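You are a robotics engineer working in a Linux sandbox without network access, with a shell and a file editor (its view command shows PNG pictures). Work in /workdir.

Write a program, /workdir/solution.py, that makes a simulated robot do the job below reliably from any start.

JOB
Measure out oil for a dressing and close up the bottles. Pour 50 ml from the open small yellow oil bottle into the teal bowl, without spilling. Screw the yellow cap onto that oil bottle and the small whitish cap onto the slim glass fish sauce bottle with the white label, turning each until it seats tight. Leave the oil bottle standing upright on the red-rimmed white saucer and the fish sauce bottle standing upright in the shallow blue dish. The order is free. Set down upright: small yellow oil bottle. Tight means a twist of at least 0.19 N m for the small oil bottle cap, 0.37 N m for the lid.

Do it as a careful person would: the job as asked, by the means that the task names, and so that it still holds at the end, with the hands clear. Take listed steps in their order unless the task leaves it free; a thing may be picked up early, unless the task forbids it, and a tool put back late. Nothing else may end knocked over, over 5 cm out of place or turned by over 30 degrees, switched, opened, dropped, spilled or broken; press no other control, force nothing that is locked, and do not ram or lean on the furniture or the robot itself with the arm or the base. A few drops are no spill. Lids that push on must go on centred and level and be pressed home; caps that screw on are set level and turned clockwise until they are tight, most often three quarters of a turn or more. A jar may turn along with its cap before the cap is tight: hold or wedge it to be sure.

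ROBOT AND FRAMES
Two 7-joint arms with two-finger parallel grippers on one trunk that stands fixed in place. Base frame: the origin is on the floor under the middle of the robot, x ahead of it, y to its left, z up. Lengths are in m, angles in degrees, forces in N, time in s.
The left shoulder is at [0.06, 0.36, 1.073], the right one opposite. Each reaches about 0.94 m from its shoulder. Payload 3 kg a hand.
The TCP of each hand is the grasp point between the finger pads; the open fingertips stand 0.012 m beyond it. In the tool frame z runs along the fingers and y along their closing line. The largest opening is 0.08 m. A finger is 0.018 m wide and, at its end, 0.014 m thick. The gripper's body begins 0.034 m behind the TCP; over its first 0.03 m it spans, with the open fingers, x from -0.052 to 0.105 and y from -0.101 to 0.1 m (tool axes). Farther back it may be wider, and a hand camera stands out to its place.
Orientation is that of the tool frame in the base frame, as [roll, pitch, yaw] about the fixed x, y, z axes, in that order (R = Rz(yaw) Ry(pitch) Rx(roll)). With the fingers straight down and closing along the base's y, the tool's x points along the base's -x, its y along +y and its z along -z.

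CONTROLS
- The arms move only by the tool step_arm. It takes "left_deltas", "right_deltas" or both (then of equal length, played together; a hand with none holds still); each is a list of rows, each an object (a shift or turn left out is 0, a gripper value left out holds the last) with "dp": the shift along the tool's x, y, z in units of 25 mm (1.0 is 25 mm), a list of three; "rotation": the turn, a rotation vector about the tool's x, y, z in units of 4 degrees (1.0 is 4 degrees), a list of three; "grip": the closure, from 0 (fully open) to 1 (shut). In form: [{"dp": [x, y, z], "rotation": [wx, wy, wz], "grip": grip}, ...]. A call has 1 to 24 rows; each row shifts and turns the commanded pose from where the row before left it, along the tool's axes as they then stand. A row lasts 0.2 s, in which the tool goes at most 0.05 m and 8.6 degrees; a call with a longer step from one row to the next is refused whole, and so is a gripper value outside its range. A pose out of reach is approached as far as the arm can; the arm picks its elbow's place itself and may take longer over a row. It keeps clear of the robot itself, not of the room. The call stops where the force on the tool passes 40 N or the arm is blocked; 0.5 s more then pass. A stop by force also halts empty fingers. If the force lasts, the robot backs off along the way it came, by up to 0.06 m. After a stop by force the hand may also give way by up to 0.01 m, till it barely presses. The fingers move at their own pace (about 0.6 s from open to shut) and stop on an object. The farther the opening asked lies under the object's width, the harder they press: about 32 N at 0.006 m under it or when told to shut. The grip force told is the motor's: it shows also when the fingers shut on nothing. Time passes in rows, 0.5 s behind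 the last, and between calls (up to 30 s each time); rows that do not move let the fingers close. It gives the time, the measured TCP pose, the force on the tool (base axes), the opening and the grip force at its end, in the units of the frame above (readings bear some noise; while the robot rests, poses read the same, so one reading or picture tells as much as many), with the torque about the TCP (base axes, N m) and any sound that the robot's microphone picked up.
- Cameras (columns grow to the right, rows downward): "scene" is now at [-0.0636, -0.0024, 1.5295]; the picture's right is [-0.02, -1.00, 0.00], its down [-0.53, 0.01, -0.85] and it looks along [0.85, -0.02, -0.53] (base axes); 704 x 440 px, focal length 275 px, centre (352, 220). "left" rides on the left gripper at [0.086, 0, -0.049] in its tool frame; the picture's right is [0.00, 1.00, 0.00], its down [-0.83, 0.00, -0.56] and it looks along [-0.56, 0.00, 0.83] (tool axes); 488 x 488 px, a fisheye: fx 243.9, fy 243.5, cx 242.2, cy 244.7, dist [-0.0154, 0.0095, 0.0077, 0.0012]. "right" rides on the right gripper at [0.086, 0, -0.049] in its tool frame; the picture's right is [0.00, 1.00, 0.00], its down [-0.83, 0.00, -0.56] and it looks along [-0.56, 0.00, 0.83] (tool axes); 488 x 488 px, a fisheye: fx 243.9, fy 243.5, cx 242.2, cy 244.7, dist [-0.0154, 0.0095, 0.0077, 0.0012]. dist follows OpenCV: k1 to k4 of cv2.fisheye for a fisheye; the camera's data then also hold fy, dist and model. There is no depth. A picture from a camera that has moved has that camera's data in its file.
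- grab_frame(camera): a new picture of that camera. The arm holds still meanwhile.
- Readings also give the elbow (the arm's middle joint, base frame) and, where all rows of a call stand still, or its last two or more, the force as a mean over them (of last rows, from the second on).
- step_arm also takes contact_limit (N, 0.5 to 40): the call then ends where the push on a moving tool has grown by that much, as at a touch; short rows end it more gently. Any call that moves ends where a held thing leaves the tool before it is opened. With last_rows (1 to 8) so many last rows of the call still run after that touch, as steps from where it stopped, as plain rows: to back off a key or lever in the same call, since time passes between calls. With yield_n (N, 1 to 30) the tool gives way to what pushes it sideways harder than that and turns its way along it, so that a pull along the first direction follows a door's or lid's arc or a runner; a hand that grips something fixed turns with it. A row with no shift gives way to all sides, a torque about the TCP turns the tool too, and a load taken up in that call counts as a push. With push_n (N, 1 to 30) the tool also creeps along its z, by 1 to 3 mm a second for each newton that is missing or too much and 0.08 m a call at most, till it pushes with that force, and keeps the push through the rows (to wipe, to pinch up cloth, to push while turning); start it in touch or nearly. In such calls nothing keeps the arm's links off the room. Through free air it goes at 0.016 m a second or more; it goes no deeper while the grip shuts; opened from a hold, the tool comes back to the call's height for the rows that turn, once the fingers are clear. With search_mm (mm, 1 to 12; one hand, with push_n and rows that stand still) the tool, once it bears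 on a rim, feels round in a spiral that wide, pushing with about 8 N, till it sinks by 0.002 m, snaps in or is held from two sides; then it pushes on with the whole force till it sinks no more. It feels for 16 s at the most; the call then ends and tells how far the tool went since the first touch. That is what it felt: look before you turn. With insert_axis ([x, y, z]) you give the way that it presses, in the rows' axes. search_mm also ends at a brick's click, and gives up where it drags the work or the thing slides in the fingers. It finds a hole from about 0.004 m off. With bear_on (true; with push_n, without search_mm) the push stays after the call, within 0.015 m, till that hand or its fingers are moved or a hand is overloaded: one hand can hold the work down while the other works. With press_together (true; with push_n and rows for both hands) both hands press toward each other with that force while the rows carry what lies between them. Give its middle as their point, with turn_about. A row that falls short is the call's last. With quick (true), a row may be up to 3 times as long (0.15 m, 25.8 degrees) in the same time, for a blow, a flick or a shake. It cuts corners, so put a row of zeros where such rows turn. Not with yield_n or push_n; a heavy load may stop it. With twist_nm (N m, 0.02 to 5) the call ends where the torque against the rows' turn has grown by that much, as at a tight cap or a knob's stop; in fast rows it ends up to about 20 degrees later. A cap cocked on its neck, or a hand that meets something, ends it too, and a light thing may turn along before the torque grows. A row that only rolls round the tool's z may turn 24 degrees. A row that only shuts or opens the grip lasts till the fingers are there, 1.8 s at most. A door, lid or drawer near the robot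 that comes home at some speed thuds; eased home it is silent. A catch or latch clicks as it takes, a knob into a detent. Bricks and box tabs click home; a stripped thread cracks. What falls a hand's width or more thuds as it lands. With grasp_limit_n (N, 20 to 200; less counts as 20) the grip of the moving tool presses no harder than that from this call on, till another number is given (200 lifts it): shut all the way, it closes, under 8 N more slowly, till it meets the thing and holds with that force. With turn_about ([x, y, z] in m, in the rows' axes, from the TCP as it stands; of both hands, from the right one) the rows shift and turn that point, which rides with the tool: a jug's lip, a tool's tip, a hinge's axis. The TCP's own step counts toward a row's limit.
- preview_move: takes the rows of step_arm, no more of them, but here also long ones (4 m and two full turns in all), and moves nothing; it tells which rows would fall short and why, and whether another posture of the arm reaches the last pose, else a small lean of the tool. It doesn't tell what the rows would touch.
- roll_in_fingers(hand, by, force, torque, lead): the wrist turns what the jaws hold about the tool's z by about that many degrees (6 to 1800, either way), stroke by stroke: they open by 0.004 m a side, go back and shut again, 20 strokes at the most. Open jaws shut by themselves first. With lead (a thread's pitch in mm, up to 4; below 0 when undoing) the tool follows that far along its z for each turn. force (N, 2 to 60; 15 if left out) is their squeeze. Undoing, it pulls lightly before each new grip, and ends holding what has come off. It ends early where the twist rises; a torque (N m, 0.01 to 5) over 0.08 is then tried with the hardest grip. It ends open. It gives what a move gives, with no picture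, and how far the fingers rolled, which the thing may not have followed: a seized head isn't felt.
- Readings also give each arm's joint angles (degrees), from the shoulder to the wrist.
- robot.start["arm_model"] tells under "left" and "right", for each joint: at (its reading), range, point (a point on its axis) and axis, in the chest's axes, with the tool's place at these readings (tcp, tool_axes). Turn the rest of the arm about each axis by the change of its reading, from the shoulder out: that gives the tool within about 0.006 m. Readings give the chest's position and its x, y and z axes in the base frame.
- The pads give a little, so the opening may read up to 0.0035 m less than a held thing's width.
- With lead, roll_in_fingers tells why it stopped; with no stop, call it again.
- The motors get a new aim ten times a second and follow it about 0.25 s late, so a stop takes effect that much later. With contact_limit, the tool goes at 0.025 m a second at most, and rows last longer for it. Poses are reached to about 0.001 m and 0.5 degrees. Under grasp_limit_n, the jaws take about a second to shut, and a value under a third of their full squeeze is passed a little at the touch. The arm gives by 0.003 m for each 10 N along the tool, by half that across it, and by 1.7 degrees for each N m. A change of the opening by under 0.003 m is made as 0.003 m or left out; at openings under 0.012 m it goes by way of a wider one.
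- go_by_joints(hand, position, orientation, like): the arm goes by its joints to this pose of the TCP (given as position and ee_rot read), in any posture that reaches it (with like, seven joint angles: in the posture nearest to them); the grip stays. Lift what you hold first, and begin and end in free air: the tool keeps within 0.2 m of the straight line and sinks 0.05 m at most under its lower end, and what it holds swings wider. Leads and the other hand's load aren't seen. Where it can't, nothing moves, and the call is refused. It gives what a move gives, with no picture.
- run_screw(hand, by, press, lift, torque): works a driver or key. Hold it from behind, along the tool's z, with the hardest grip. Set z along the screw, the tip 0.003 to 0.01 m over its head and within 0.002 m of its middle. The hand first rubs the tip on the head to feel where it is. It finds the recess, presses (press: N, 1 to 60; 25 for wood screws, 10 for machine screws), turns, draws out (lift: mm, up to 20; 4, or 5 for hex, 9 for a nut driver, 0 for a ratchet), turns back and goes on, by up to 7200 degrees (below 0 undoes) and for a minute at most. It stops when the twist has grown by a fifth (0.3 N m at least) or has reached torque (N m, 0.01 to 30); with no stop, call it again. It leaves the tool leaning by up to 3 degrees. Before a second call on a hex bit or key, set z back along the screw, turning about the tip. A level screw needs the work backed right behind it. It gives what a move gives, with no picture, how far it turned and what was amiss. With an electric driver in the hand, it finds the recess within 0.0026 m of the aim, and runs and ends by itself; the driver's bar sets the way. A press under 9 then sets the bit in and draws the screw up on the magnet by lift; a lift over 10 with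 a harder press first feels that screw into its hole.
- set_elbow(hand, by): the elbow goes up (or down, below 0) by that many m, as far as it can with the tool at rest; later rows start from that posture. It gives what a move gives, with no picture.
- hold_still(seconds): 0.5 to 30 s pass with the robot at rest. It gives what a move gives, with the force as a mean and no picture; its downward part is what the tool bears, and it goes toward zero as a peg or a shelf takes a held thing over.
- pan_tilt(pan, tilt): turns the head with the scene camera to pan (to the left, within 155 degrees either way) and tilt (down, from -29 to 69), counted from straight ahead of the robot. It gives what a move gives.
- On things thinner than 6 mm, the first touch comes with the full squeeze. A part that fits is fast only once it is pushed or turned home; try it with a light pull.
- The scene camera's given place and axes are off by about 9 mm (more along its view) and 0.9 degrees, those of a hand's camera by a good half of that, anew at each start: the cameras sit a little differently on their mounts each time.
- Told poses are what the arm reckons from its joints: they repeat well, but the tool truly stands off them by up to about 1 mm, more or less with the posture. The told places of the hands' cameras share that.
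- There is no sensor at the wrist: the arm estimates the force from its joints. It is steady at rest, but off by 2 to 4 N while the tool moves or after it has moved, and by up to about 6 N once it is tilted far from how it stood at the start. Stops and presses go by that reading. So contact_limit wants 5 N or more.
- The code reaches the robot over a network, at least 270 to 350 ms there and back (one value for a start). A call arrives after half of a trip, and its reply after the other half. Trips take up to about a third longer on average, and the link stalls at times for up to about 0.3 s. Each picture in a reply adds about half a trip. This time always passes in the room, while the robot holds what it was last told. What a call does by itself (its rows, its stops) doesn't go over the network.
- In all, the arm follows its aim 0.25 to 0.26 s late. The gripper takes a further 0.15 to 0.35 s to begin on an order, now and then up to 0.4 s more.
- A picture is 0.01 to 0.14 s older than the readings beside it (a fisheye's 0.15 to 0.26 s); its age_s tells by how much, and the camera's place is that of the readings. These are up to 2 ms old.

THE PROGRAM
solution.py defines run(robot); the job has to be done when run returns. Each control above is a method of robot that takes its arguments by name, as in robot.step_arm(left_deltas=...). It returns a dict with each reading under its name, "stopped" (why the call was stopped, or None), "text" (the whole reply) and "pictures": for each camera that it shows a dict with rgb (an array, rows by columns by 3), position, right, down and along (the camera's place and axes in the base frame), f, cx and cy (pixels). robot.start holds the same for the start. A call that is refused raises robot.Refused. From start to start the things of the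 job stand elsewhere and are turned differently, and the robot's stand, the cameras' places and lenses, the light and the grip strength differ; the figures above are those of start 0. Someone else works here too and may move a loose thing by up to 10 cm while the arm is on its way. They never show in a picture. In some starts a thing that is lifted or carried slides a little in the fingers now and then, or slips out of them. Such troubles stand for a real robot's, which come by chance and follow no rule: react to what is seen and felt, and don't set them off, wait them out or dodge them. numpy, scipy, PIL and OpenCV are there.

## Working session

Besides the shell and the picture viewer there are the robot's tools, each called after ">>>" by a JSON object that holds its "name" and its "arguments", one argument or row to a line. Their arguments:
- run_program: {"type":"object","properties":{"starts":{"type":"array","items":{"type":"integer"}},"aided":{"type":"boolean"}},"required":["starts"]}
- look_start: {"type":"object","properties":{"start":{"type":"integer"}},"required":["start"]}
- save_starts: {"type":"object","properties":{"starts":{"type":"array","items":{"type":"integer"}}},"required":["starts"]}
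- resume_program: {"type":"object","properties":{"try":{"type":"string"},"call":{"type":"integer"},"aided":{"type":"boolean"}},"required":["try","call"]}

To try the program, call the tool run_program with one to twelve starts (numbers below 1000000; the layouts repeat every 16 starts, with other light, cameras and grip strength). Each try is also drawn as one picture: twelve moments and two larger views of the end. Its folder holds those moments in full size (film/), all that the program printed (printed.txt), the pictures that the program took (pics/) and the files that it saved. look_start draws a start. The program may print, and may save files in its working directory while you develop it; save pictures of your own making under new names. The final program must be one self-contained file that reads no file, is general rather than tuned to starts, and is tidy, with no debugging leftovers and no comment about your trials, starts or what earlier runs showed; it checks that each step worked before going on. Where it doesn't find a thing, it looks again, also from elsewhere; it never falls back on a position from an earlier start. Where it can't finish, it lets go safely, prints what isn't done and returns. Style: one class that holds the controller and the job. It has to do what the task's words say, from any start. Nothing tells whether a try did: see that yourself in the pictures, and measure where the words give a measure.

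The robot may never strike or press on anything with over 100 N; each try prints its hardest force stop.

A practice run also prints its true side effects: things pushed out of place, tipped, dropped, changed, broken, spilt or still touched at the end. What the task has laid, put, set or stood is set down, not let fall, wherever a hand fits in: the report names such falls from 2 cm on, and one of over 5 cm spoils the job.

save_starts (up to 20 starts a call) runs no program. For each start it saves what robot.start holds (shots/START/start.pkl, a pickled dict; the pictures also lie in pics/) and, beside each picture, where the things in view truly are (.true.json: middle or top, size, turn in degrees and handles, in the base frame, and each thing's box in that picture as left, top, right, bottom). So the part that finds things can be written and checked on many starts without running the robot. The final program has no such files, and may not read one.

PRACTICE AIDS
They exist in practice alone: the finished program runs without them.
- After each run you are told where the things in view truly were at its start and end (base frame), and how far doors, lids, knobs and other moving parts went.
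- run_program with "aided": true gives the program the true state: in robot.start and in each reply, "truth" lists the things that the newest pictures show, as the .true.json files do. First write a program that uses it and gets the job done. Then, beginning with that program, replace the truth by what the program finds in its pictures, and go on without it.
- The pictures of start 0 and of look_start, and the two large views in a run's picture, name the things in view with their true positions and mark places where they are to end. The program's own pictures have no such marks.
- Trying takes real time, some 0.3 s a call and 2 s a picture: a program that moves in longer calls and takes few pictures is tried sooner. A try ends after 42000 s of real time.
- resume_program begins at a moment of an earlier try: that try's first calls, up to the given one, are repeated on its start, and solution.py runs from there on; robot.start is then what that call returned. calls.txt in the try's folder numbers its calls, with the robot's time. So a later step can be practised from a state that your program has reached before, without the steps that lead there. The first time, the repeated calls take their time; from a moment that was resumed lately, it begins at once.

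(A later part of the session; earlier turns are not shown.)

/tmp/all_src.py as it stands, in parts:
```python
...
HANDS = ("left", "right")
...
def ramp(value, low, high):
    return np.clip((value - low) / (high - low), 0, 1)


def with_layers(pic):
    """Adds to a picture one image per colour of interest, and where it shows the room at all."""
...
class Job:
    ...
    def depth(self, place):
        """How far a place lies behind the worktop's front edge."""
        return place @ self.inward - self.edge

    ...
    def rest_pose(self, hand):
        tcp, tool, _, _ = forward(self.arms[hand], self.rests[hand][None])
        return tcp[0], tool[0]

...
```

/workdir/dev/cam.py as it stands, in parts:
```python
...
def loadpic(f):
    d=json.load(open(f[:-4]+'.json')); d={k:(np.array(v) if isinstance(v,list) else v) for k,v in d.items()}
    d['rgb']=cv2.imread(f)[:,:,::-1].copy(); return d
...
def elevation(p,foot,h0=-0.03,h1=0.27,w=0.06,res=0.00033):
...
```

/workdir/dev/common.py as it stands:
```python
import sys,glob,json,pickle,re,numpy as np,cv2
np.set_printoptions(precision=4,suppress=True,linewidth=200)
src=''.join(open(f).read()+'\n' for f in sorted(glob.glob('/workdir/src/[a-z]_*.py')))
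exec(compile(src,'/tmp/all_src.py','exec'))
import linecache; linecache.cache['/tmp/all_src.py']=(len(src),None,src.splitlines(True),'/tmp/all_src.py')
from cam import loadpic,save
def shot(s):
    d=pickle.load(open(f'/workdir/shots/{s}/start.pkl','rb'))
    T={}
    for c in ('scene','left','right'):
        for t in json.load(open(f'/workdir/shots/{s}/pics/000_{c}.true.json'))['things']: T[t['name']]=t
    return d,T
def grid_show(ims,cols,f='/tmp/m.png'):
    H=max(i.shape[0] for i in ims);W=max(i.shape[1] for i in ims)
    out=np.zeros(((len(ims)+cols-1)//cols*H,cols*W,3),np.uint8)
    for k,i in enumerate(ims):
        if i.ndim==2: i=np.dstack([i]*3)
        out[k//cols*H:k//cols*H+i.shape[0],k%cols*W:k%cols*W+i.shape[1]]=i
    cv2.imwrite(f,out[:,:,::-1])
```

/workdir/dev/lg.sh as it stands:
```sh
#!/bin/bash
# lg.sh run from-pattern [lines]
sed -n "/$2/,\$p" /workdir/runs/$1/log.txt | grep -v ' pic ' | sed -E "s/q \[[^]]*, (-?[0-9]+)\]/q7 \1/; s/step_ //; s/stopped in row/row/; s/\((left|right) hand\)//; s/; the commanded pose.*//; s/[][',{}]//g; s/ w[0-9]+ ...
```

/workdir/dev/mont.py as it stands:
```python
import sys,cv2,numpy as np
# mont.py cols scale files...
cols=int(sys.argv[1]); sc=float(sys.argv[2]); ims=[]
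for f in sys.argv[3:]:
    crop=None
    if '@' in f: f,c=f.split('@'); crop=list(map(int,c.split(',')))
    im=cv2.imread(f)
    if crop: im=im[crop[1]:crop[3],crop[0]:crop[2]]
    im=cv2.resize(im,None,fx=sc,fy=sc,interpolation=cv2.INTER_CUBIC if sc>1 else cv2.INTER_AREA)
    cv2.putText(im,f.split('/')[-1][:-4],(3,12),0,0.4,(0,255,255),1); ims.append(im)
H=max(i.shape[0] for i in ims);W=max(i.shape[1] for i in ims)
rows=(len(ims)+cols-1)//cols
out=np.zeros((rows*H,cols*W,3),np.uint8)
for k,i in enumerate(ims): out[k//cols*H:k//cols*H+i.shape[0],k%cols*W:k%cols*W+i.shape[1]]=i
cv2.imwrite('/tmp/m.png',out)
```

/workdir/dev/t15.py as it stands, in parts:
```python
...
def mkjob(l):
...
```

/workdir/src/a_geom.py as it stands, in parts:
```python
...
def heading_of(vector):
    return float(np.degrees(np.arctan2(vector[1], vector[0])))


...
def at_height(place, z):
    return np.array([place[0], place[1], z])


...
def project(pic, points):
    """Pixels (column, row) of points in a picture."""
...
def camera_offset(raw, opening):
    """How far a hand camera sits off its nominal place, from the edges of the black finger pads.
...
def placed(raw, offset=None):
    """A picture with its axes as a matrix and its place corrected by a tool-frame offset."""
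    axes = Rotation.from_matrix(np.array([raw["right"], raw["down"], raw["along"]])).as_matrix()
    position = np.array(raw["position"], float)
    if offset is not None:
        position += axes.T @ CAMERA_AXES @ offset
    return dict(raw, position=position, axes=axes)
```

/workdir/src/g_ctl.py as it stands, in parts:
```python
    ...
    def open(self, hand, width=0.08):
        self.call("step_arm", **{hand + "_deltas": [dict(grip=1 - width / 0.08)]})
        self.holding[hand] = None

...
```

```bash
cd /workdir; cat dev/t7.py dev/t15.py dev/t9.py dev/cam.py; ls runs shots; ls runs/010_start1/pics | head -50
```

```text
from common import *
import time
TN={'oil':'small oil bottle','sauce':'fish sauce bottle','oil cap':'small oil bottle cap','sauce cap':'lid','bowl':'cheese bowl','saucer':'saucer','dish':'shallow dish'}
def area(x0,x1,y0,y1,st):
    xx,yy=np.meshgrid(np.arange(x0,x1,st),np.arange(y0,y1,st),indexing='ij'); return np.stack([xx,yy,xx*0+COUNTER],-1).reshape(-1,3)
ims=[]
for s in map(int,sys.argv[1:]):
    d,T=shot(s); t0=time.time()
    pics=[with_layers(placed(d['pictures'][h],camera_offset(d['pictures'][h],0.08)[0])) for h in HANDS]
    scene=with_layers(placed(d['pictures']['scene']))
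    G=area(0.3,1.1,-0.7,1.15,0.008); F={}; line=f'{s}'
    for n in ('bowl','oil','dish','saucer','oil cap','sauce','sauce cap'):
        if n=='saucer':
            inward,dist=find_edge(pics,np.array([F[k] for k in ('bowl','oil','dish')])); line+=' edge %.0f %.3f'%(heading_of(inward),dist)
            G=area(0.3,1.1,-0.7,1.15,0.005); dep=G@inward-dist; G=G[(dep>0.012)&(dep<0.47)]
        L=[likeness(p,n,G) for p in pics]; sc=sum(l[0] for l in L)/np.maximum(sum(l[1]*1. for l in L),1.3)
        i=sc.argmax(); F[n]=G[i]; far=np.linalg.norm(G-G[i],axis=1)>0.05
        e=gap(G[i],T[TN[n]]['centre'])*1000 if TN[n] in T else -1
        line+=f' | {n} {e:.0f} {sc[i]:.2f}/{sc[far].max():.2f}'
    print(line,'%.1fs'%(time.time()-t0))
    pickle.dump((F,inward,dist),open(f'/tmp/found{s}.pkl','wb'))
    side=np.cross(UP,inward); c=F['bowl']@side
    dd,ll=np.meshgrid(np.arange(0.62,-0.1,-0.003),np.arange(c+1.0,c-0.55,-0.003),indexing='ij')
    X=(dd+dist)[...,None]*inward+ll[...,None]*side+COUNTER*UP
    uv=project(pics[0],X).astype(np.float32); im=cv2.remap(pics[0]['rgb'],uv[...,0],uv[...,1],cv2.INTER_CUBIC)
    im[int(0.62/0.003),::4]=(0,255,0); im[int((0.62-0.335)/0.003),::4]=(0,255,0)
    for n,p in F.items(): cv2.circle(im,(int((c+1.0-p@side)/0.003),int((0.62-(p@inward-dist))/0.003)),int(RADIUS[n]/0.003),(255,0,255),1)
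    cv2.putText(im,str(s),(3,14),0,0.5,(0,255,0),1); ims.append(im)
grid_show(ims[:16],4)
from common import *
import time,types
LAY=pickle.load(open('/workdir/dev/layouts.pkl','rb'))
def mkjob(l):
    d,T=shot(l%16); P,n,dist=LAY[l%16]; side=np.cross(UP,n); P={k:v.copy() for k,v in P.items()}
    u0=P['oil cap']@side
    P['sauce cap']=(dist+0.067)*n+(u0-0.33)*side+COUNTER*UP
    if l>=16:
        r=np.random.default_rng(l); B={'oil':(-.17,.01,.04,.23),'bowl':(-.3,-.07,.12,.25),'saucer':(.14,.33,.07,.37),'sauce':(-.46,-.13,.025,.18),'dish':(-.5,-.4,.09,.25)}
        while 1:
            for k,b in B.items(): P[k]=(dist+r.uniform(*b[2:]))*n+(u0+r.uniform(*b[:2]))*side+COUNTER*UP
            if all(gap(P[a],P[b])>RADIUS[a]+RADIUS[b]+0.035 for a in P for b in P if a<b): break
    j=Job(types.SimpleNamespace(start=d)); j.places=P; j.inward=n; j.edge=dist; j.choose_rests(); return j
def show(j,p):
    if p['rating']<=0: return 'FAIL'
    return '%s%.0f>%.0f %.2f/%.1f'%(p['hand'][0],p['heading']-heading_of(j.inward),p.get('end',p.get('direction'))-heading_of(j.inward),p['rating'],p['cost'])
def finish(j,name):
    out=''; p=j.plan_capping(name,[j.places[name]]+j.free_spots(name))
    if p['rating']<=0: return f' | cap {name} FAIL'
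    out+=f' | cap {name} '+('carry '+show(j,p['carry']) if p['carry'] else '')+' d%.2f hold %s%.0f %.2f'%(j.depth(p['spot']),p['grip']['hand'][0],p['grip']['heading']-heading_of(j.inward),p['rating'])
    j.places[name]=p['spot']; del j.places[CAP[name]]
    f=lambda s:j.plan_carry(name,s,j.places[STAND[name]],STAND[name]); p=f(p['spot']); out+=' put '+show(j,p)
    if p['rating']<0.4: out+=' detour '+show(j,j.plan_detour(name,f))
    j.places[name]=j.places[STAND[name]]; return out
if __name__=='__main__':
  for l in map(int,sys.argv[2:]):
    j=mkjob(l); t0=time.time(); line=str(l)
    if sys.argv[1]=='s': line+=finish(j,'sauce')
    p=j.plan_pour(j.places['oil']); line+=' | pour '+show(j,p)
    if p['rating']<0.4: line+=' detour '+show(j,j.plan_detour('oil',j.plan_pour))
    line+=finish(j,'oil')
    if sys.argv[1]=='o': line+=finish(j,'sauce')
    print(line,'%.0fs'%(time.time()-t0),flush=True)
from common import *
from scipy.interpolate import RegularGridInterpolator
PLAN={0:[(-3,2),(4,10)],16:[(3,10),(3,15)],32:[(4,5),(4,10)],48:[(5,5),(5,2)],64:[(3.5,10),(3.5,5)],80:[(4,10),(4,2)],96:[(3,10),(5,5)],
112:[(6,2),(3,5)],128:[(4,10),(3,10)],144:[(4,10),(3.5,15)],160:[(4,5),(2.5,15)],176:[(3.5,15),(4.5,10)]}
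D=[]
for s,pl in PLAN.items():
    L=open(f'/workdir/runs/009_start{s}/log.txt').read()
    V=[float(l.split()[-1]) for l in L.split('\n') if l.startswith('GAUGE')][1:]
    for k,(o,n) in enumerate(pl): D.append((s,k,V[k],o,n,V[k]-V[k+1]))
H=np.linspace(0.002,0.246,300); Rr=bore(H)
def held(t,head):
    t=np.radians(t); x=np.clip((Rr[-1]-(0.246-H)/np.tan(t)-np.asarray(head)[...,None]/np.sin(t))/Rr,-1,1)
    return np.mean(Rr**2*(np.arccos(x)-x*np.sqrt(1-x*x)),-1)*np.ptp(H)*1e6
heads=np.linspace(-0.03,0.03,121); ts=np.arange(55,100,0.5); vs=np.arange(250,680,2.)
HT=RegularGridInterpolator((ts,vs),np.array([np.interp(vs,held(t,heads),heads) for t in ts])*1000,bounds_error=False,fill_value=None)
def sim(x,V,o,n,dt=0.):
    brim=brim_tilt(V); top=brim+o
    seq=[brim-8]+list(np.linspace(brim-8,top,6)[1:])+[top]*n+[top-3,top-7,top-11,top-14]
    T=np.interp(np.arange(0,len(seq)-1,0.5),np.arange(len(seq)),seq)+dt; v=V; t=T[0]
    for a in T:
        t+=(a-t)*min(1,0.1/max(x[3],0.1))
        v-=0.1*x[0]*(max(0,HT((t,v))-x[1])/5)**x[2]
    return V-v
if __name__=='__main__':
  for fix in (None,):
    r=least_squares(lambda x:[(sim(x,*d[2:5])-d[5])/(2+0.15*d[5]) for d in D],[8,3,1.5,0.2],loss='soft_l1',diff_step=1e-3)
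    print(r.x,r.cost)
    for d in D:
        p=sim(r.x,*d[2:5]); e=least_squares(lambda y:sim(r.x,*d[2:5],y[0])-d[5],[0.01],diff_step=None).x[0]
        print(d[0],d[1],'V %.0f over %.1f n %d head %.1f got %.1f model %.1f  dtilt %.2f'%(d[2],d[3],d[4],HT((brim_tilt(d[2])+d[3],d[2])),d[5],p,e))
import numpy as np, json, cv2
def loadpic(f):
    d=json.load(open(f[:-4]+'.json')); d={k:(np.array(v) if isinstance(v,list) else v) for k,v in d.items()}
    d['rgb']=cv2.imread(f)[:,:,::-1].copy(); return d
def project(p,X):
    v=np.asarray(X)-p['position']; x,y,z=v@p['right'],v@p['down'],v@p['along']
    if 'dist' not in p: return np.stack([p['cx']+p['f']*x/z,p['cy']+p['f']*y/z],-1)
    r=np.hypot(x,y)+1e-12; th=np.arctan2(r,z); k=p['dist']; t2=th*th
    d=th*(1+t2*(k[0]+t2*(k[1]+t2*(k[2]+t2*k[3]))))/r
    return np.stack([p['cx']+p['f']*x*d,p['cy']+p['fy']*y*d],-1)
def sample(p,X,interp=cv2.INTER_CUBIC):
    uv=project(p,X).astype(np.float32); return cv2.remap(p['rgb'],uv[...,0],uv[...,1],interp)
def elevation(p,foot,h0=-0.03,h1=0.27,w=0.06,res=0.00033):
    foot=np.array(foot); d=foot-p['position']; d[2]=0; d/=np.linalg.norm(d); side=np.array([d[1],-d[0],0])
    hh,ss=np.meshgrid(np.arange(h1,h0,-res),np.arange(-w,w,res),indexing='ij')
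    im=sample(p,foot+hh[...,None]*[0,0,1]+ss[...,None]*side).copy()
    for h in np.arange(np.ceil(h0*100),h1*100):
        y=int((h1-h/100)/res); cv2.line(im,(0,y),(10,y),(0,0,255),1); cv2.putText(im,str(int(h)),(12,y+4),0,0.35,(0,0,255),1)
    for x in np.arange(np.ceil(-w*100),w*100):
        u=int((x/100+w)/res); cv2.line(im,(u,0),(u,10),(0,0,255),1)
    return im
def save(ims,f='/tmp/m.png'):
    H=max(i.shape[0] for i in ims)
    cv2.imwrite(f,np.hstack([np.pad(i,((0,H-i.shape[0]),(0,0),(0,0))) for i in ims])[:,:,::-1])
runs:
002_start0
003_start0
004_start0
005_start0
006_start12
006_start4
006_start6
006_start7
008_start0
008_start112
008_start128
008_start144
008_start16
008_start160
008_start176
008_start32
008_start48
008_start64
008_start80
008_start96
009_start0
009_start112
009_start128
009_start144
009_start16
009_start160
009_start176
009_start32
009_start48
009_start64
009_start80
009_start96
010_start1
010_start17
010_start22
010_start23
010_start33
010_start38
010_start39
010_start49
010_start55
010_start6
010_start7
010_start71

shots:
0
1
10
11
12
13
14
15
16
17
18
19
2
20
21
22
23
24
25
26
27
28
29
3
30
31
32
4
48
5
6
64
7
8
80
9
000_left.json
000_left.png
000_right.json
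000_right.png
000_scene.json
000_scene.png
002_left.json
002_left.png
005_right.json
005_right.png
007_left.json
007_left.png
010_left.json
010_left.png
012_left.json
012_left.png
014_left.json
014_left.png
018_left.json
018_left.png
021_right.json
021_right.png
023_right.json
023_right.png
032_right.json
032_right.png
036_right.json
036_right.png
038_right.json
038_right.png
041_right.json
041_right.png
044_right.json
044_right.png
049_right.json
049_right.png
057_right.json
057_right.png
064_right.json
064_right.png
067_right.json
067_right.png
070_right.json
070_right.png
073_right.json
073_right.png
```

```bash
cd /workdir; grep -l -i "crack\|thud\|sound\|click" runs/010*/log.txt runs/009*/log.txt | head; grep -h -o -i "[^']*\(crack\|thud\|sound\|click\)[^']*" runs/010*/log.txt | sort | uniq -c | head; cd runs/010_start1/pics; python /workdir/dev/mont.py 4 0.9 002_left.png 007_left.png 010_left.png 012_left.png 021_right.png 023_right.png 036_right.png 018_left.png
```

```text
(no output)
```

View /tmp/m.png

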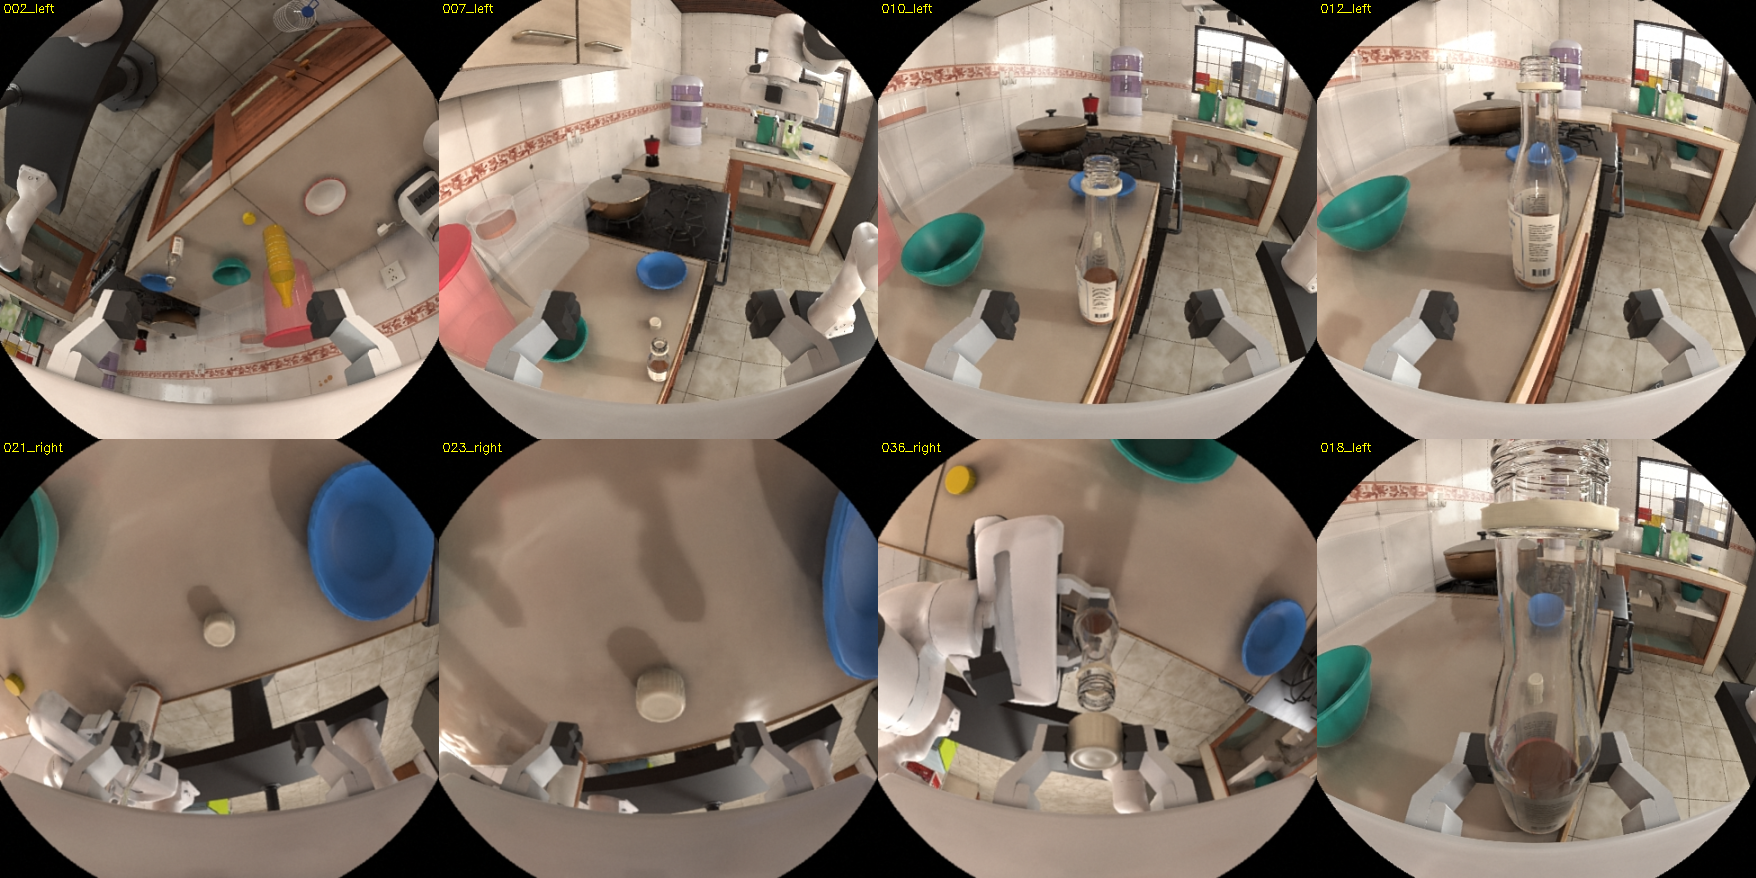

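```bash
cd /workdir/dev; cat > t16.py <<'E'
from common import *
def runpics(run):
    fs=sorted(glob.glob(f'/workdir/runs/{run}/pics/*.png')); fs=[f for f in fs if '/000_' not in f]
    tr=[eval(l.replace('TRUTH','').replace(') (','),(')) for l in open(f'/workdir/runs/{run}/log.txt') if 'TRUTH' in l]
    off={h:camera_offset(loadpic(f'/workdir/runs/{run}/pics/000_{h}.png'),0.08)[0] for h in HANDS}
    return [(with_layers(placed(loadpic(f),off[f.split('_')[-1][:-4]])),t) for f,t in list(zip(fs,tr))[:14]]
def crop(p,X,half,layer=None,z=2,lo=0,hi=1):
    c=project(p,X); im=p['rgb'] if layer is None else (ramp(layer,lo,hi)*255).astype(np.uint8)
    return cv2.resize(cv2.getRectSubPix(im,(2*half,2*half),(float(c[0]),float(c[1]))),None,fx=z,fy=z,interpolation=cv2.INTER_CUBIC)
if __name__=='__main__':
  ims=[]
  for s in (1,17,49,6,38,33,22):
    R=runpics(f'010_start{s}'); k=7 if s not in (33,22) else 2
    for p,t in (R[k],R[k+1]):
        X=np.array(t[1][0]); ims+=[crop(p,X,45),crop(p,X,45,-p['red'],2,-0.25,0),crop(p,X,45,p['yellow']-2*p['red'],2,-0.25,0.15),crop(p,X,45,p['light'],2,4,5.5)]
  grid_show(ims,8)
E
python t16.py
```

```text
Traceback (most recent call last):
  File "/workdir/dev/t16.py", line 15, in <module>
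    X=np.array(t[1][0]); ims+=[crop(p,X,45),crop(p,X,45,-p['red'],2,-0.25,0),crop(p,X,45,p['yellow']-2*p['red'],2,-0.25,0.15),crop(p,X,45,p['light'],2,4,5.5)]
               ~~~~^^^
TypeError: 'NoneType' object is not subscriptable
```

View /tmp/m.png

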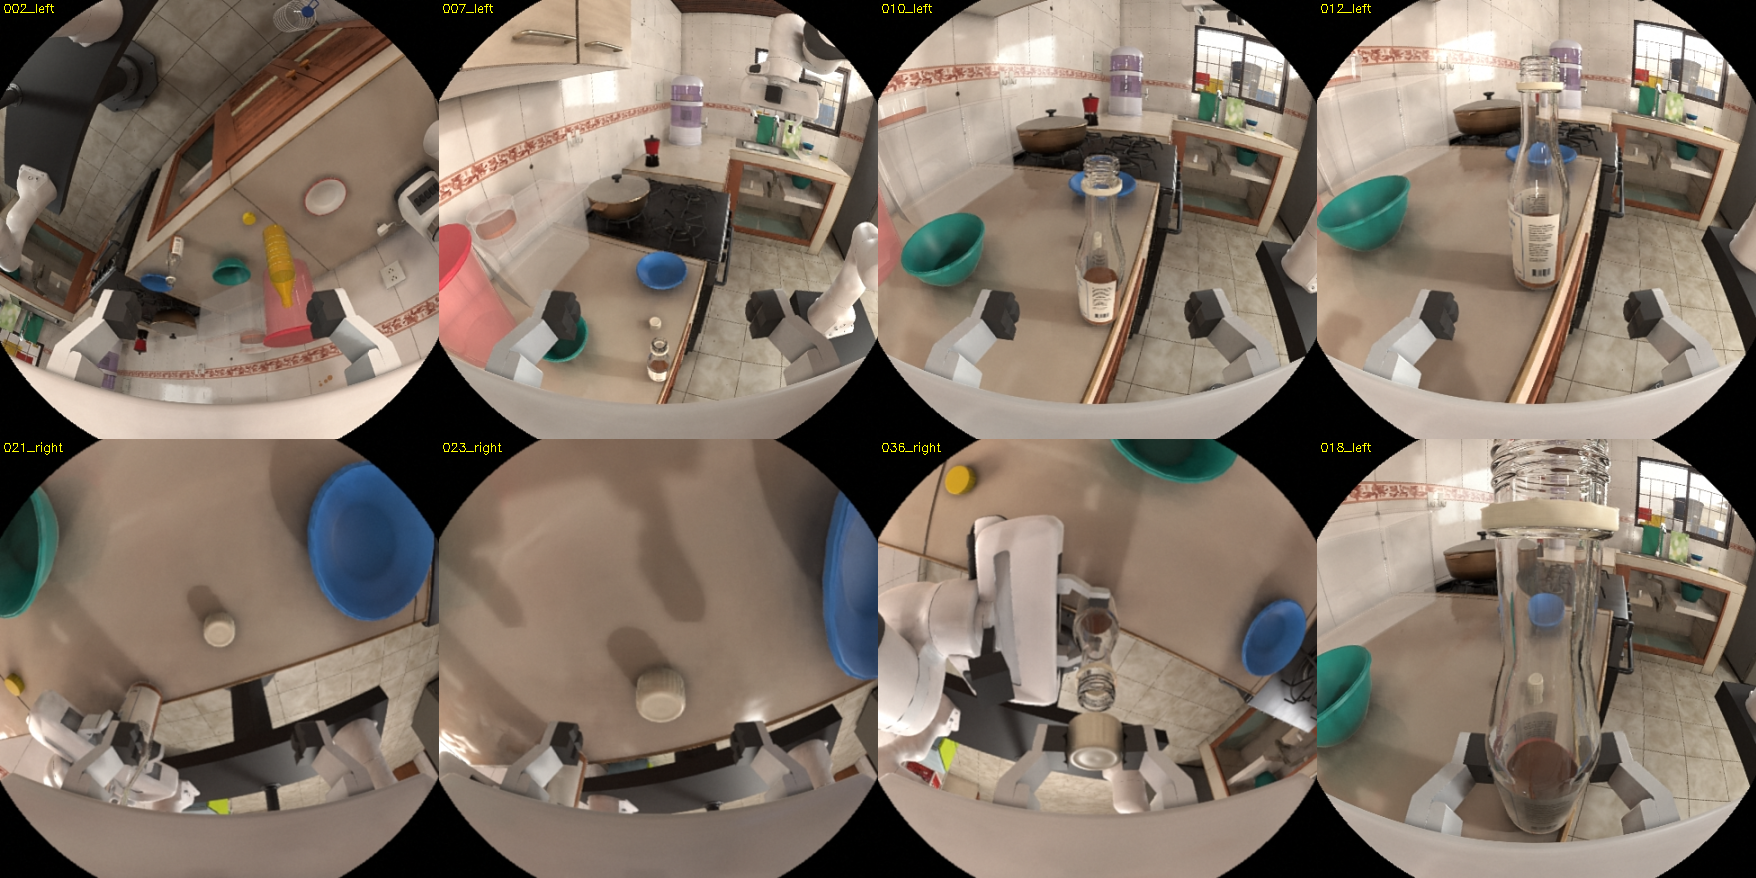

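```bash
cd /workdir/dev; sed -i "s/eval(l.replace('TRUTH','').replace(') (','),('))/eval('['+l.replace('TRUTH','').replace(') (','),(')+']')/" t16.py; sed -i "s/X=np.array(t\[1\]\[0\])/X=np.array(t[-1][0])/" t16.py; grep TRUTH ../runs/010_start17/log.txt | head -9; python t16.py && echo ok
```

```text
   TRUTH ([0.623, -0.043, 1.004], None)
   TRUTH ([0.623, -0.043, 1.004], None)
   TRUTH ([0.623, -0.043, 1.004], None)
   TRUTH ([0.623, -0.043, 1.004], None)
   TRUTH ([0.623, -0.043, 1.004], None)
   TRUTH ([0.623, -0.043, 1.004], None)
   TRUTH ([0.623, -0.043, 1.004], None)
   TRUTH ([0.623, -0.043, 1.004], None)
   TRUTH ([0.623, -0.043, 1.004], None)
ok
```

```bash
cd /workdir/dev; grep TRUTH ../runs/010_start{1,6,7}/log.txt | awk 'NR%9==0' | cut -c1-150; sed -i "s/X=np.array(t\[-1\]\[0\])/X=LAY[s%16][0]['sauce cap']+0.009*UP/; s/^def runpics/LAY=pickle.load(open('layouts.pkl','rb'))\ndef runpics/" t16.py;  python t16.py && echo ok
```

```text
../runs/010_start1/log.txt:   TRUTH ([0.623, -0.043, 1.004], None)
../runs/010_start1/log.txt:   TRUTH ([0.623, -0.043, 1.004], None)
../runs/010_start6/log.txt:   TRUTH ([0.632, 0.049, 1.004], None) ([0.639, -0.143, 0.929], None)
../runs/010_start6/log.txt:   TRUTH ([0.632, 0.049, 1.004], None) ([0.639, -0.143, 0.929], None)
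../runs/010_start7/log.txt:   TRUTH ([0.603, 0.102, 1.043], None) ([0.644, 0.27, 0.927], None)
../runs/010_start7/log.txt:   TRUTH ([0.603, 0.102, 1.043], None) ([0.644, 0.27, 0.927], None)
ok
```

View /tmp/m.png

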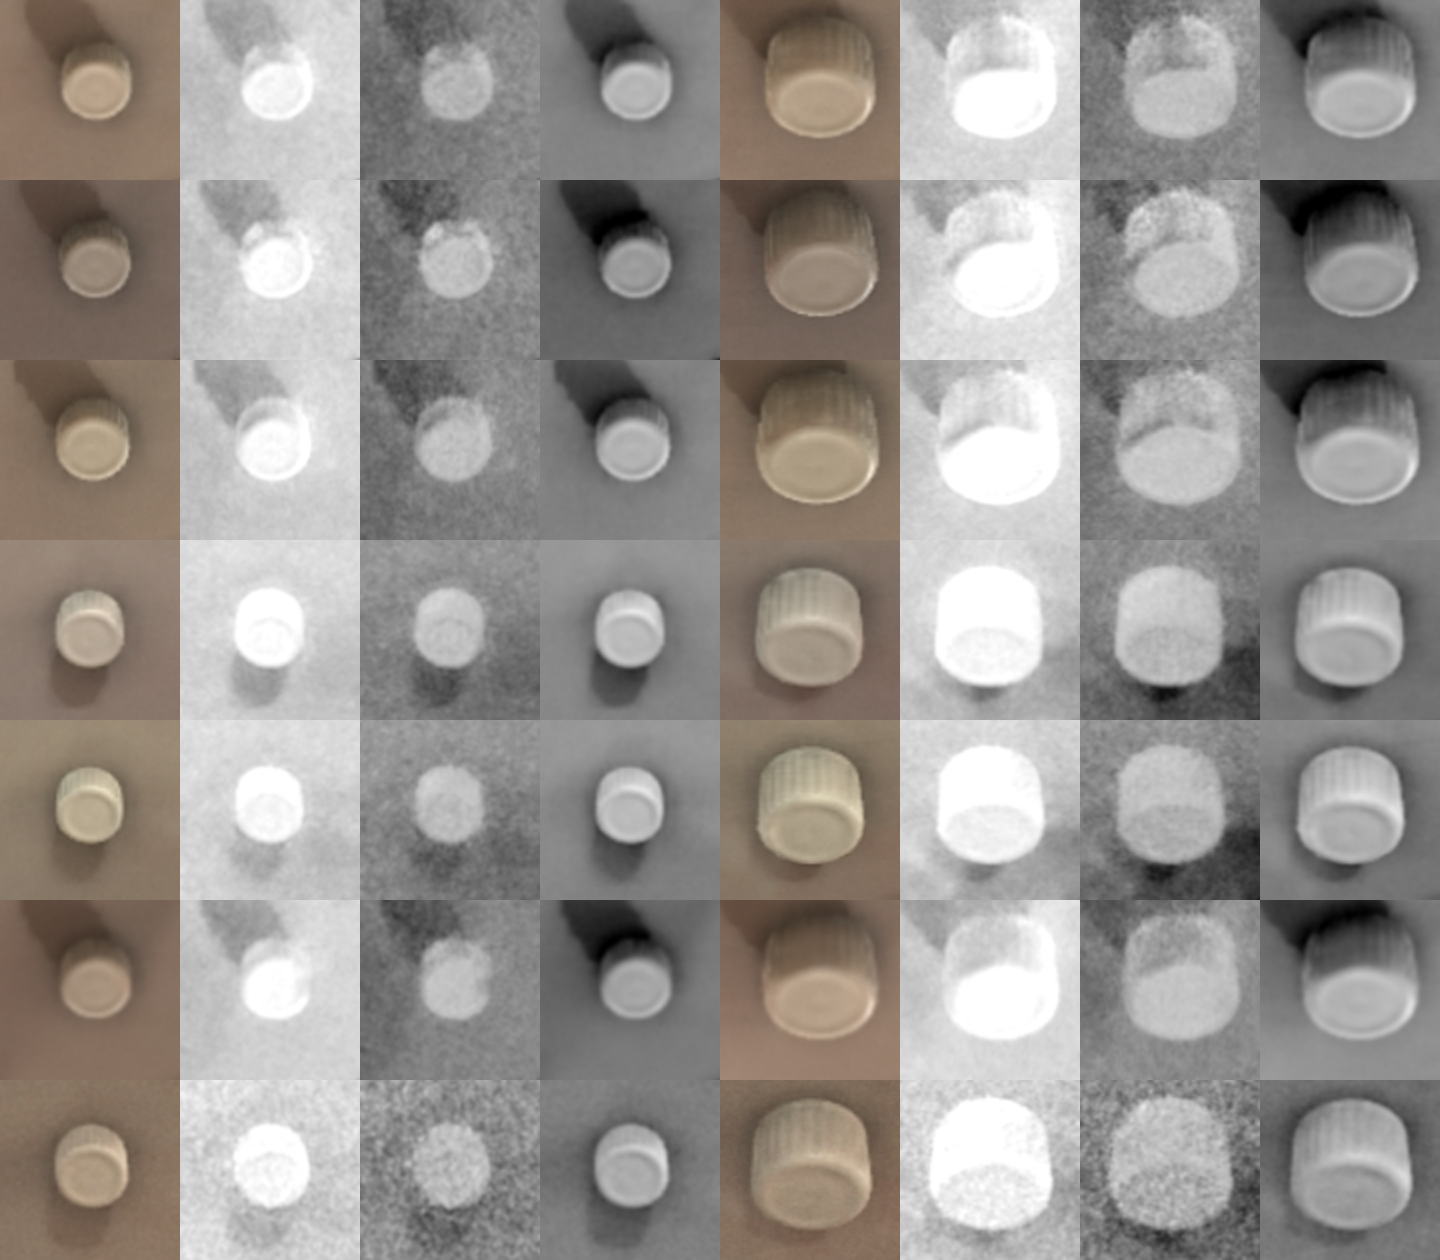

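```bash
cd /workdir/dev; cat > t17.py <<'E'
from t16 import *
from cam import elevation
ims=[]
for s in (1,49,6):
    R=runpics(f'010_start{s}')
    for k in (3,4,6):
        p,t=R[k]; ims.append(elevation(p,at_height(t[0][0],COUNTER),-0.05,0.2,0.033,0.00033))
grid_show(ims,9)
E
python t17.py
```

```text
(no output)
```

View /tmp/m.png

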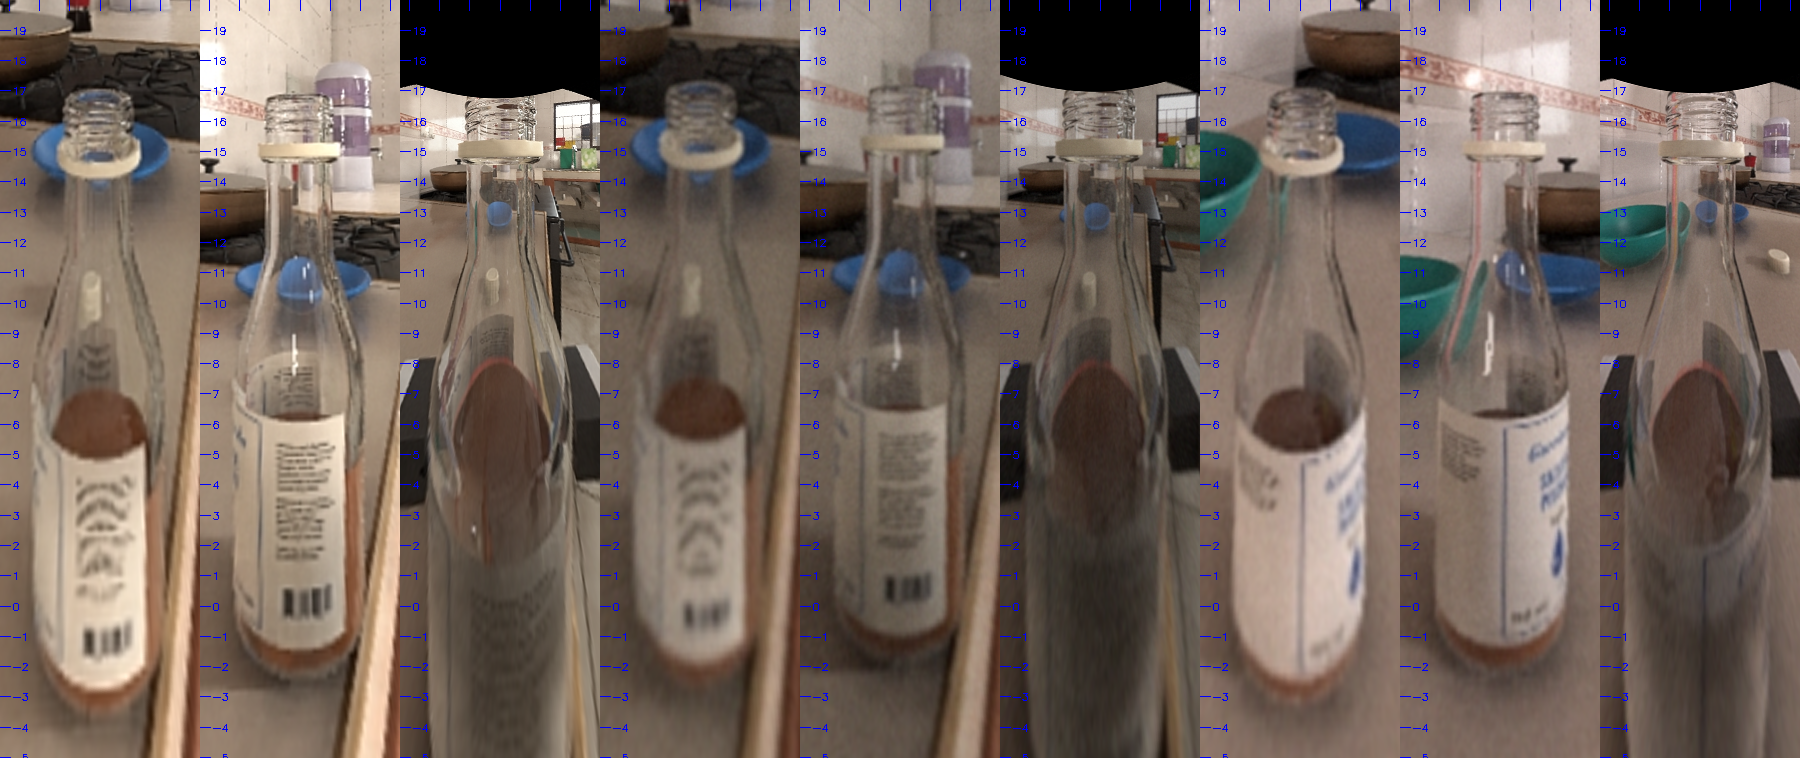

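```bash
cd /workdir/dev; head -5 ../runs/010_start1/log.txt | cut -c1-200; cat > t18.py <<'E'
from t15 import *
for l in range(16):
    j=mkjob(l); mid=np.mean(list(j.places.values()),0)
    print(l,'%.0f'%heading_of(j.inward),*[f"{h[0]} {j.rest_pose(h)[0].round(2)} cam {heading_of(-j.rest_pose(h)[1][:,0]):.0f} want {heading_of(mid-j.rest_pose(h)[0]):.0f} {j.rests[h].round()} d {j.depth(j.rest_pose(h)[0]):.2f}" for h in HANDS])
E
python t18.py; python -c "
from common import *
d,T=shot(0); print(d['arm_model']['left']['range'],d['arm_model']['right']['range'])"
```

```text
1 go_by l t2.7 w9 [0.4596, 0.3777, 1.3399] F [-1.8, -1.8, -1.1] Tz 0.04 g 0.0799 0.0 q [-6, -28, -1, 108, 8, 94, -57]   
2 pic left
   TRUTH ([0.623, -0.043, 1.004], None)
3 go_by r t6.6 w11 [0.4483, -0.4538, 1.34] F [0.9, 1.8, 3.5] Tz -0.06 g 0.0799 0.1 q [-19, -26, 0, 106, 10, 97, -75]   
4 pic right
0 -5 l [0.46 0.38 1.34] cam -53 want -53 [ -7. -27.   0. 108.   9.  94. -59.] d -0.15 r [ 0.45 -0.45  1.34] cam 59 want 59 [-19. -26.   0. 106.  10.  97. -76.] d -0.09
1 -6 l [0.46 0.38 1.34] cam -51 want -51 [ -7. -28.   0. 108.   9.  94. -57.] d -0.19 r [ 0.45 -0.45  1.34] cam 58 want 58 [-19. -26.   0. 106.  10.  97. -75.] d -0.12
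2 -2 l [0.46 0.4  1.34] cam -51 want -51 [-11. -27.   0. 108.   9.  95. -61.] d -0.17 r [ 0.45 -0.43  1.34] cam 59 want 59 [-15. -26.   0. 106.  10.  97. -73.] d -0.14
3 6 l [0.45 0.46 1.34] cam -47 want -47 [-19. -27.   0. 107.   9.  95. -65.] d -0.13 r [ 0.46 -0.37  1.34] cam 53 want 53 [ -7. -27.   0. 108.   9.  94. -59.] d -0.21
4 5 l [0.45 0.45 1.34] cam -56 want -56 [-18. -26.   0. 106.  10.  97. -72.] d -0.09 r [ 0.46 -0.38  1.34] cam 61 want 61 [ -8. -26.   0. 107.   9.  96. -68.] d -0.14
5 -7 l [0.46 0.37 1.34] cam -53 want -53 [ -5. -28.   0. 108.   9.  94. -57.] d -0.18 r [ 0.45 -0.47  1.34] cam 59 want 59 [-21. -25.   0. 106.  10.  98. -78.] d -0.09
6 -2 l [0.46 0.4  1.34] cam -50 want -50 [-10. -27.   0. 108.   9.  94. -60.] d -0.14 r [ 0.45 -0.43  1.34] cam 60 want 60 [-16. -26.   0. 106.  10.  97. -74.] d -0.11
7 2 l [0.45 0.43 1.34] cam -55 want -55 [-15. -26.   0. 107.   9.  96. -68.] d -0.08 r [ 0.46 -0.4   1.34] cam 66 want 66 [-11. -26.   0. 106.  10.  97. -75.] d -0.10
8 -2 l [0.46 0.4  1.34] cam -53 want -53 [-11. -27.   0. 108.   9.  95. -63.] d -0.10 r [ 0.45 -0.43  1.34] cam 62 want 62 [-15. -26.   0. 106.  10.  97. -76.] d -0.08
9 -6 l [0.46 0.37 1.34] cam -56 want -56 [ -7. -27.   0. 108.   9.  95. -61.] d -0.14 r [ 0.45 -0.46  1.34] cam 60 want 60 [-20. -25.   0. 106.  10.  98. -78.] d -0.06
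10 39 l [0.33 0.65 1.34] cam -27 want -27 [-52. -25.   0. 106.  10.  98. -78.] d 0.03 r [ 0.4  -0.15  1.34] cam 73 want 73 [ 27. -29.   0. 109.   7.  92. -45.] d -0.42
11 40 l [0.33 0.66 1.34] cam -39 want -39 [-54. -24.   0. 104.  10. 100. -91.] d 0.13 r [ 0.4  -0.15  1.34] cam 76 want 76 [ 28. -29.   0. 109.   7.  92. -47.] d -0.34
12 4 l [0.45 0.44 1.34] cam -53 want -53 [-17. -26.   0. 107.   9.  96. -69.] d -0.08 r [ 0.46 -0.39  1.34] cam 61 want 61 [ -9. -26.   0. 107.   9.  96. -69.] d -0.13
13 -3 l [0.46 0.4  1.34] cam -62 want -62 [-10. -26.   0. 107.  10.  96. -71.] d -0.14 r [ 0.45 -0.44  1.34] cam 60 want 60 [-16. -26.   0. 106.  10.  97. -74.] d -0.10
14 7 l [0.45 0.47 1.34] cam -54 want -54 [-20. -26.   0. 106.  10.  97. -73.] d -0.05 r [ 0.46 -0.37  1.34] cam 67 want 67 [ -6. -26.   0. 106.  10.  97. -72.] d -0.14
15 6 l [0.45 0.46 1.34] cam -47 want -47 [-19. -27.   0. 107.   9.  95. -65.] d -0.12 r [ 0.46 -0.37  1.34] cam 61 want 61 [ -7. -27.   0. 107.   9.  96. -66.] d -0.20
[[-164.0, 164.0], [-99.0, 99.0], [-164.0, 164.0], [6.0, 174.0], [-164.0, 164.0], [-33.0, 179.0], [-209.0, 119.0]] [[-164.0, 164.0], [-99.0, 99.0], [-164.0, 164.0], [6.0, 174.0], [-164.0, 164.0], [-33.0, 179.0], [-209.0, 119.0]]
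```

```bash
cd /workdir; for s in 1 17 6 38 7 23 71; do echo == $s; dev/lg.sh 010_start$s contact_limit 40 150 | grep  "contact_limit\|twist_nm" | cut -d' ' -f4-14,16-17,22-27; done; cat runs/009_start0/log.txt | cut -c1-150 | sed -n 1,32p
```

```text
== 1
0.6224 -0.043 1.091 F 0.9 -1.9 3.7 Tz -0.02 g 0.0264 q7 -166 : touch
0.6262 -0.0428 1.0887 F -7.0 -0.3 9.7 Tz -0.04 g 0.0264 q7 60 
0.6284 -0.0459 1.0858 F 1.1 -1.2 2.2 Tz -0.5 g 0.0271 q7 -116 row 6 : the torque grew
0.6279 -0.0437 1.0861 F 0.9 -0.3 1.8 Tz -0.58 g 0.0274 q7 -156 row 2 : the torque grew
== 17
0.6255 -0.043 1.1026 F 1.2 -0.1 1.7 Tz 0.15 g 0.0265 q7 -166 : touch
== 6
0.6326 0.0508 1.1015 F 0.6 0.2 0.9 Tz 0.02 g 0.0266 q7 -158 : touch
0.6316 0.0484 1.0878 F 5.3 0.0 7.1 Tz -0.06 g 0.0266 q7 63 
0.63 0.0494 1.0826 F 1.2 -1.3 1.8 Tz -0.45 g 0.0276 q7 -118 row 5 : the torque grew
0.6297 0.0494 1.0828 F 1.5 -2.1 -0.3 Tz -0.37 g 0.0271 q7 -143 row 2 : the torque grew
== 38
0.6303 0.048 1.1026 F -0.4 -0.4 0.0 Tz 0.07 g 0.0268 q7 -158 : touch
== 7
0.6026 0.1012 1.1704 F 0.4 0.7 0.8 Tz 0.05 g 0.0344 q7 82 : touch
0.6077 0.099 1.1681 F -5.2 0.2 5.2 Tz 0.03 g 0.0344 q7 -146 
0.6086 0.0992 1.1643 F 0.9 0.9 0.7 Tz -0.03 g 0.0348 q7 14 row 8 : the torque grew
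0.6072 0.0996 1.1644 F -0.3 -1.5 0.7 Tz -0.25 g 0.0346 q7 77 row 2 : the torque grew
== 23
0.6047 0.1011 1.1715 F 0.2 -0.1 -0.6 Tz 0.12 g 0.0346 q7 82 : touch
== 71
0.6022 0.1031 1.1719 F -0.4 -2.2 1.4 Tz -0.06 g 0.0345 q7 82 : touch
0.6067 0.0998 1.1695 F -6.9 -0.3 8.7 Tz 0.07 g 0.0343 q7 -147 
0.6076 0.099 1.1658 F -0.7 0.2 -0.1 Tz -0.23 g 0.035 q7 18 row 8 : the torque grew
0.6065 0.1001 1.1652 F -1.3 0.4 -0.8 Tz -0.11 g 0.035 q7 64 row 3 : the torque grew
1 go_by_joints t 4.2 wall 10.6 None []
   left [0.7196, 0.2156, 1.2201] [20.3, -89.8, 109.5] [3.5, 2.3, -0.7] [0.13, -0.12, -0.18] 0.0799 0.1 [3.3, 2.8, 0.4, 115.9, 114.7, 53.1, 52.9]
2 step_arm t 7.6 wall 10.8 None []
   right [0.7548, -0.1306, 1.1307] [-179.8, 10.1, -120.0] [-0.4, -0.3, -0.4] [0.01, 0.05, -0.03] 0.0799 0.2 [13.3, 28.9, 4.6, 71.4, 4.7, 72.3, -43.9]
3 step_arm t 9.2 wall 4.9 None []
   left [0.732, 0.2004, 1.0699] [-34.8, -89.7, 165.0] [3.3, 1.7, -1.1] [-0.02, -0.05, -0.33] 0.0799 0.2 [3.0, 16.6, 1.0, 118.2, 124.5, 60.3, 35.4]
4 pic left
GAUGE [0.7832 0.1413 0.92  ] 0.9895833333333334 0.1533766025616397 0.1275186538696289 539.0525066456112
5 step_arm t 11.1 wall 4.0 None []
   left [0.7576, 0.1722, 1.028] [-21.9, -90.0, 152.0] [4.4, 2.0, -0.6] [0.18, -0.03, -0.21] 0.0799 0.0 [4.5, 24.9, 2.2, 111.7, 127.1, 59.4, 32.6]
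6 pic left
GAUGE [0.7837 0.1404 0.92  ] 0.8333333333333334 0.15165059317502252 0.18044614791870117 532.8990065089091
POUR -3 2 79.03048931642692
7 step_arm t 13.1 wall 5.1 None []
   left [0.7811, 0.143, 1.0194] [163.2, -89.8, -33.3] [3.5, 2.2, -1.1] [0.0, -0.11, -0.51] 0.0799 0.2 [6.4, 29.9, 3.2, 104.9, 128.2, 56.5, 32.8]
8 step_arm t 15.5 wall 10.1 None []
   left [0.7809, 0.1428, 1.0195] [160.9, -89.8, -30.9] [3.1, 1.8, -1.1] [0.13, -0.05, -0.43] 0.0607 29.5 [6.4, 29.8, 3.3, 105.0, 128.4, 56.5, 32.7]
9 pic left
10 step_arm t 17.4 wall 7.5 None []
   left [0.7815, 0.1435, 1.0445] [158.7, -89.7, -28.7] [2.7, 2.0, -5.8] [0.19, 0.13, -0.39] 0.0607 29.3 [6.4, 27.3, 3.4, 105.1, 127.2, 54.8, 34.9]
11 step_arm t 18.4 wall 5.2 None []
   left [0.7974, 0.1392, 1.0452] [0.7, -89.6, 129.3] [3.3, 2.3, -6.7] [-0.01, -0.06, -0.5] 0.0607 29.0 [6.6, 30.0, 3.5, 101.1, 127.2, 54.4, 35.6]
12 pic left
13 step_arm t 23.0 wall 32.2 None []
   left [0.7988, 0.1358, 1.015] [-145.2, -19.0, -84.9] [1.1, 2.0, -4.4] [-0.21, 0.02, -0.19] 0.0607 30.2 [40.9, 32.9, -25.2, 97.9, 42.6, 16.0, 87.6]
14 pic left
15 step_arm t 26.6 wall 213.0 None []
   left [0.7982, 0.1363, 1.0262] [-145.1, -27.7, -85.3] [1.3, 1.3, -5.8] [-0.04, 0.21, -0.14] 0.0607 29.6 [32.3, 30.1, -14.9, 98.0, 53.8, 14.9, 77.7]
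16 pic right
17 step_arm t 30.1 wall 16.8 None []
   left [0.7978, 0.1391, 1.0461] [-124.6, -90.0, -105.1] [3.5, 2.6, -6.6] [0.07, 0.07, -0.54] 0.0607 28.7 [4.5, 30.0, 6.2, 100.9, 126.4, 52.8, 35.1]
18 pic left
```

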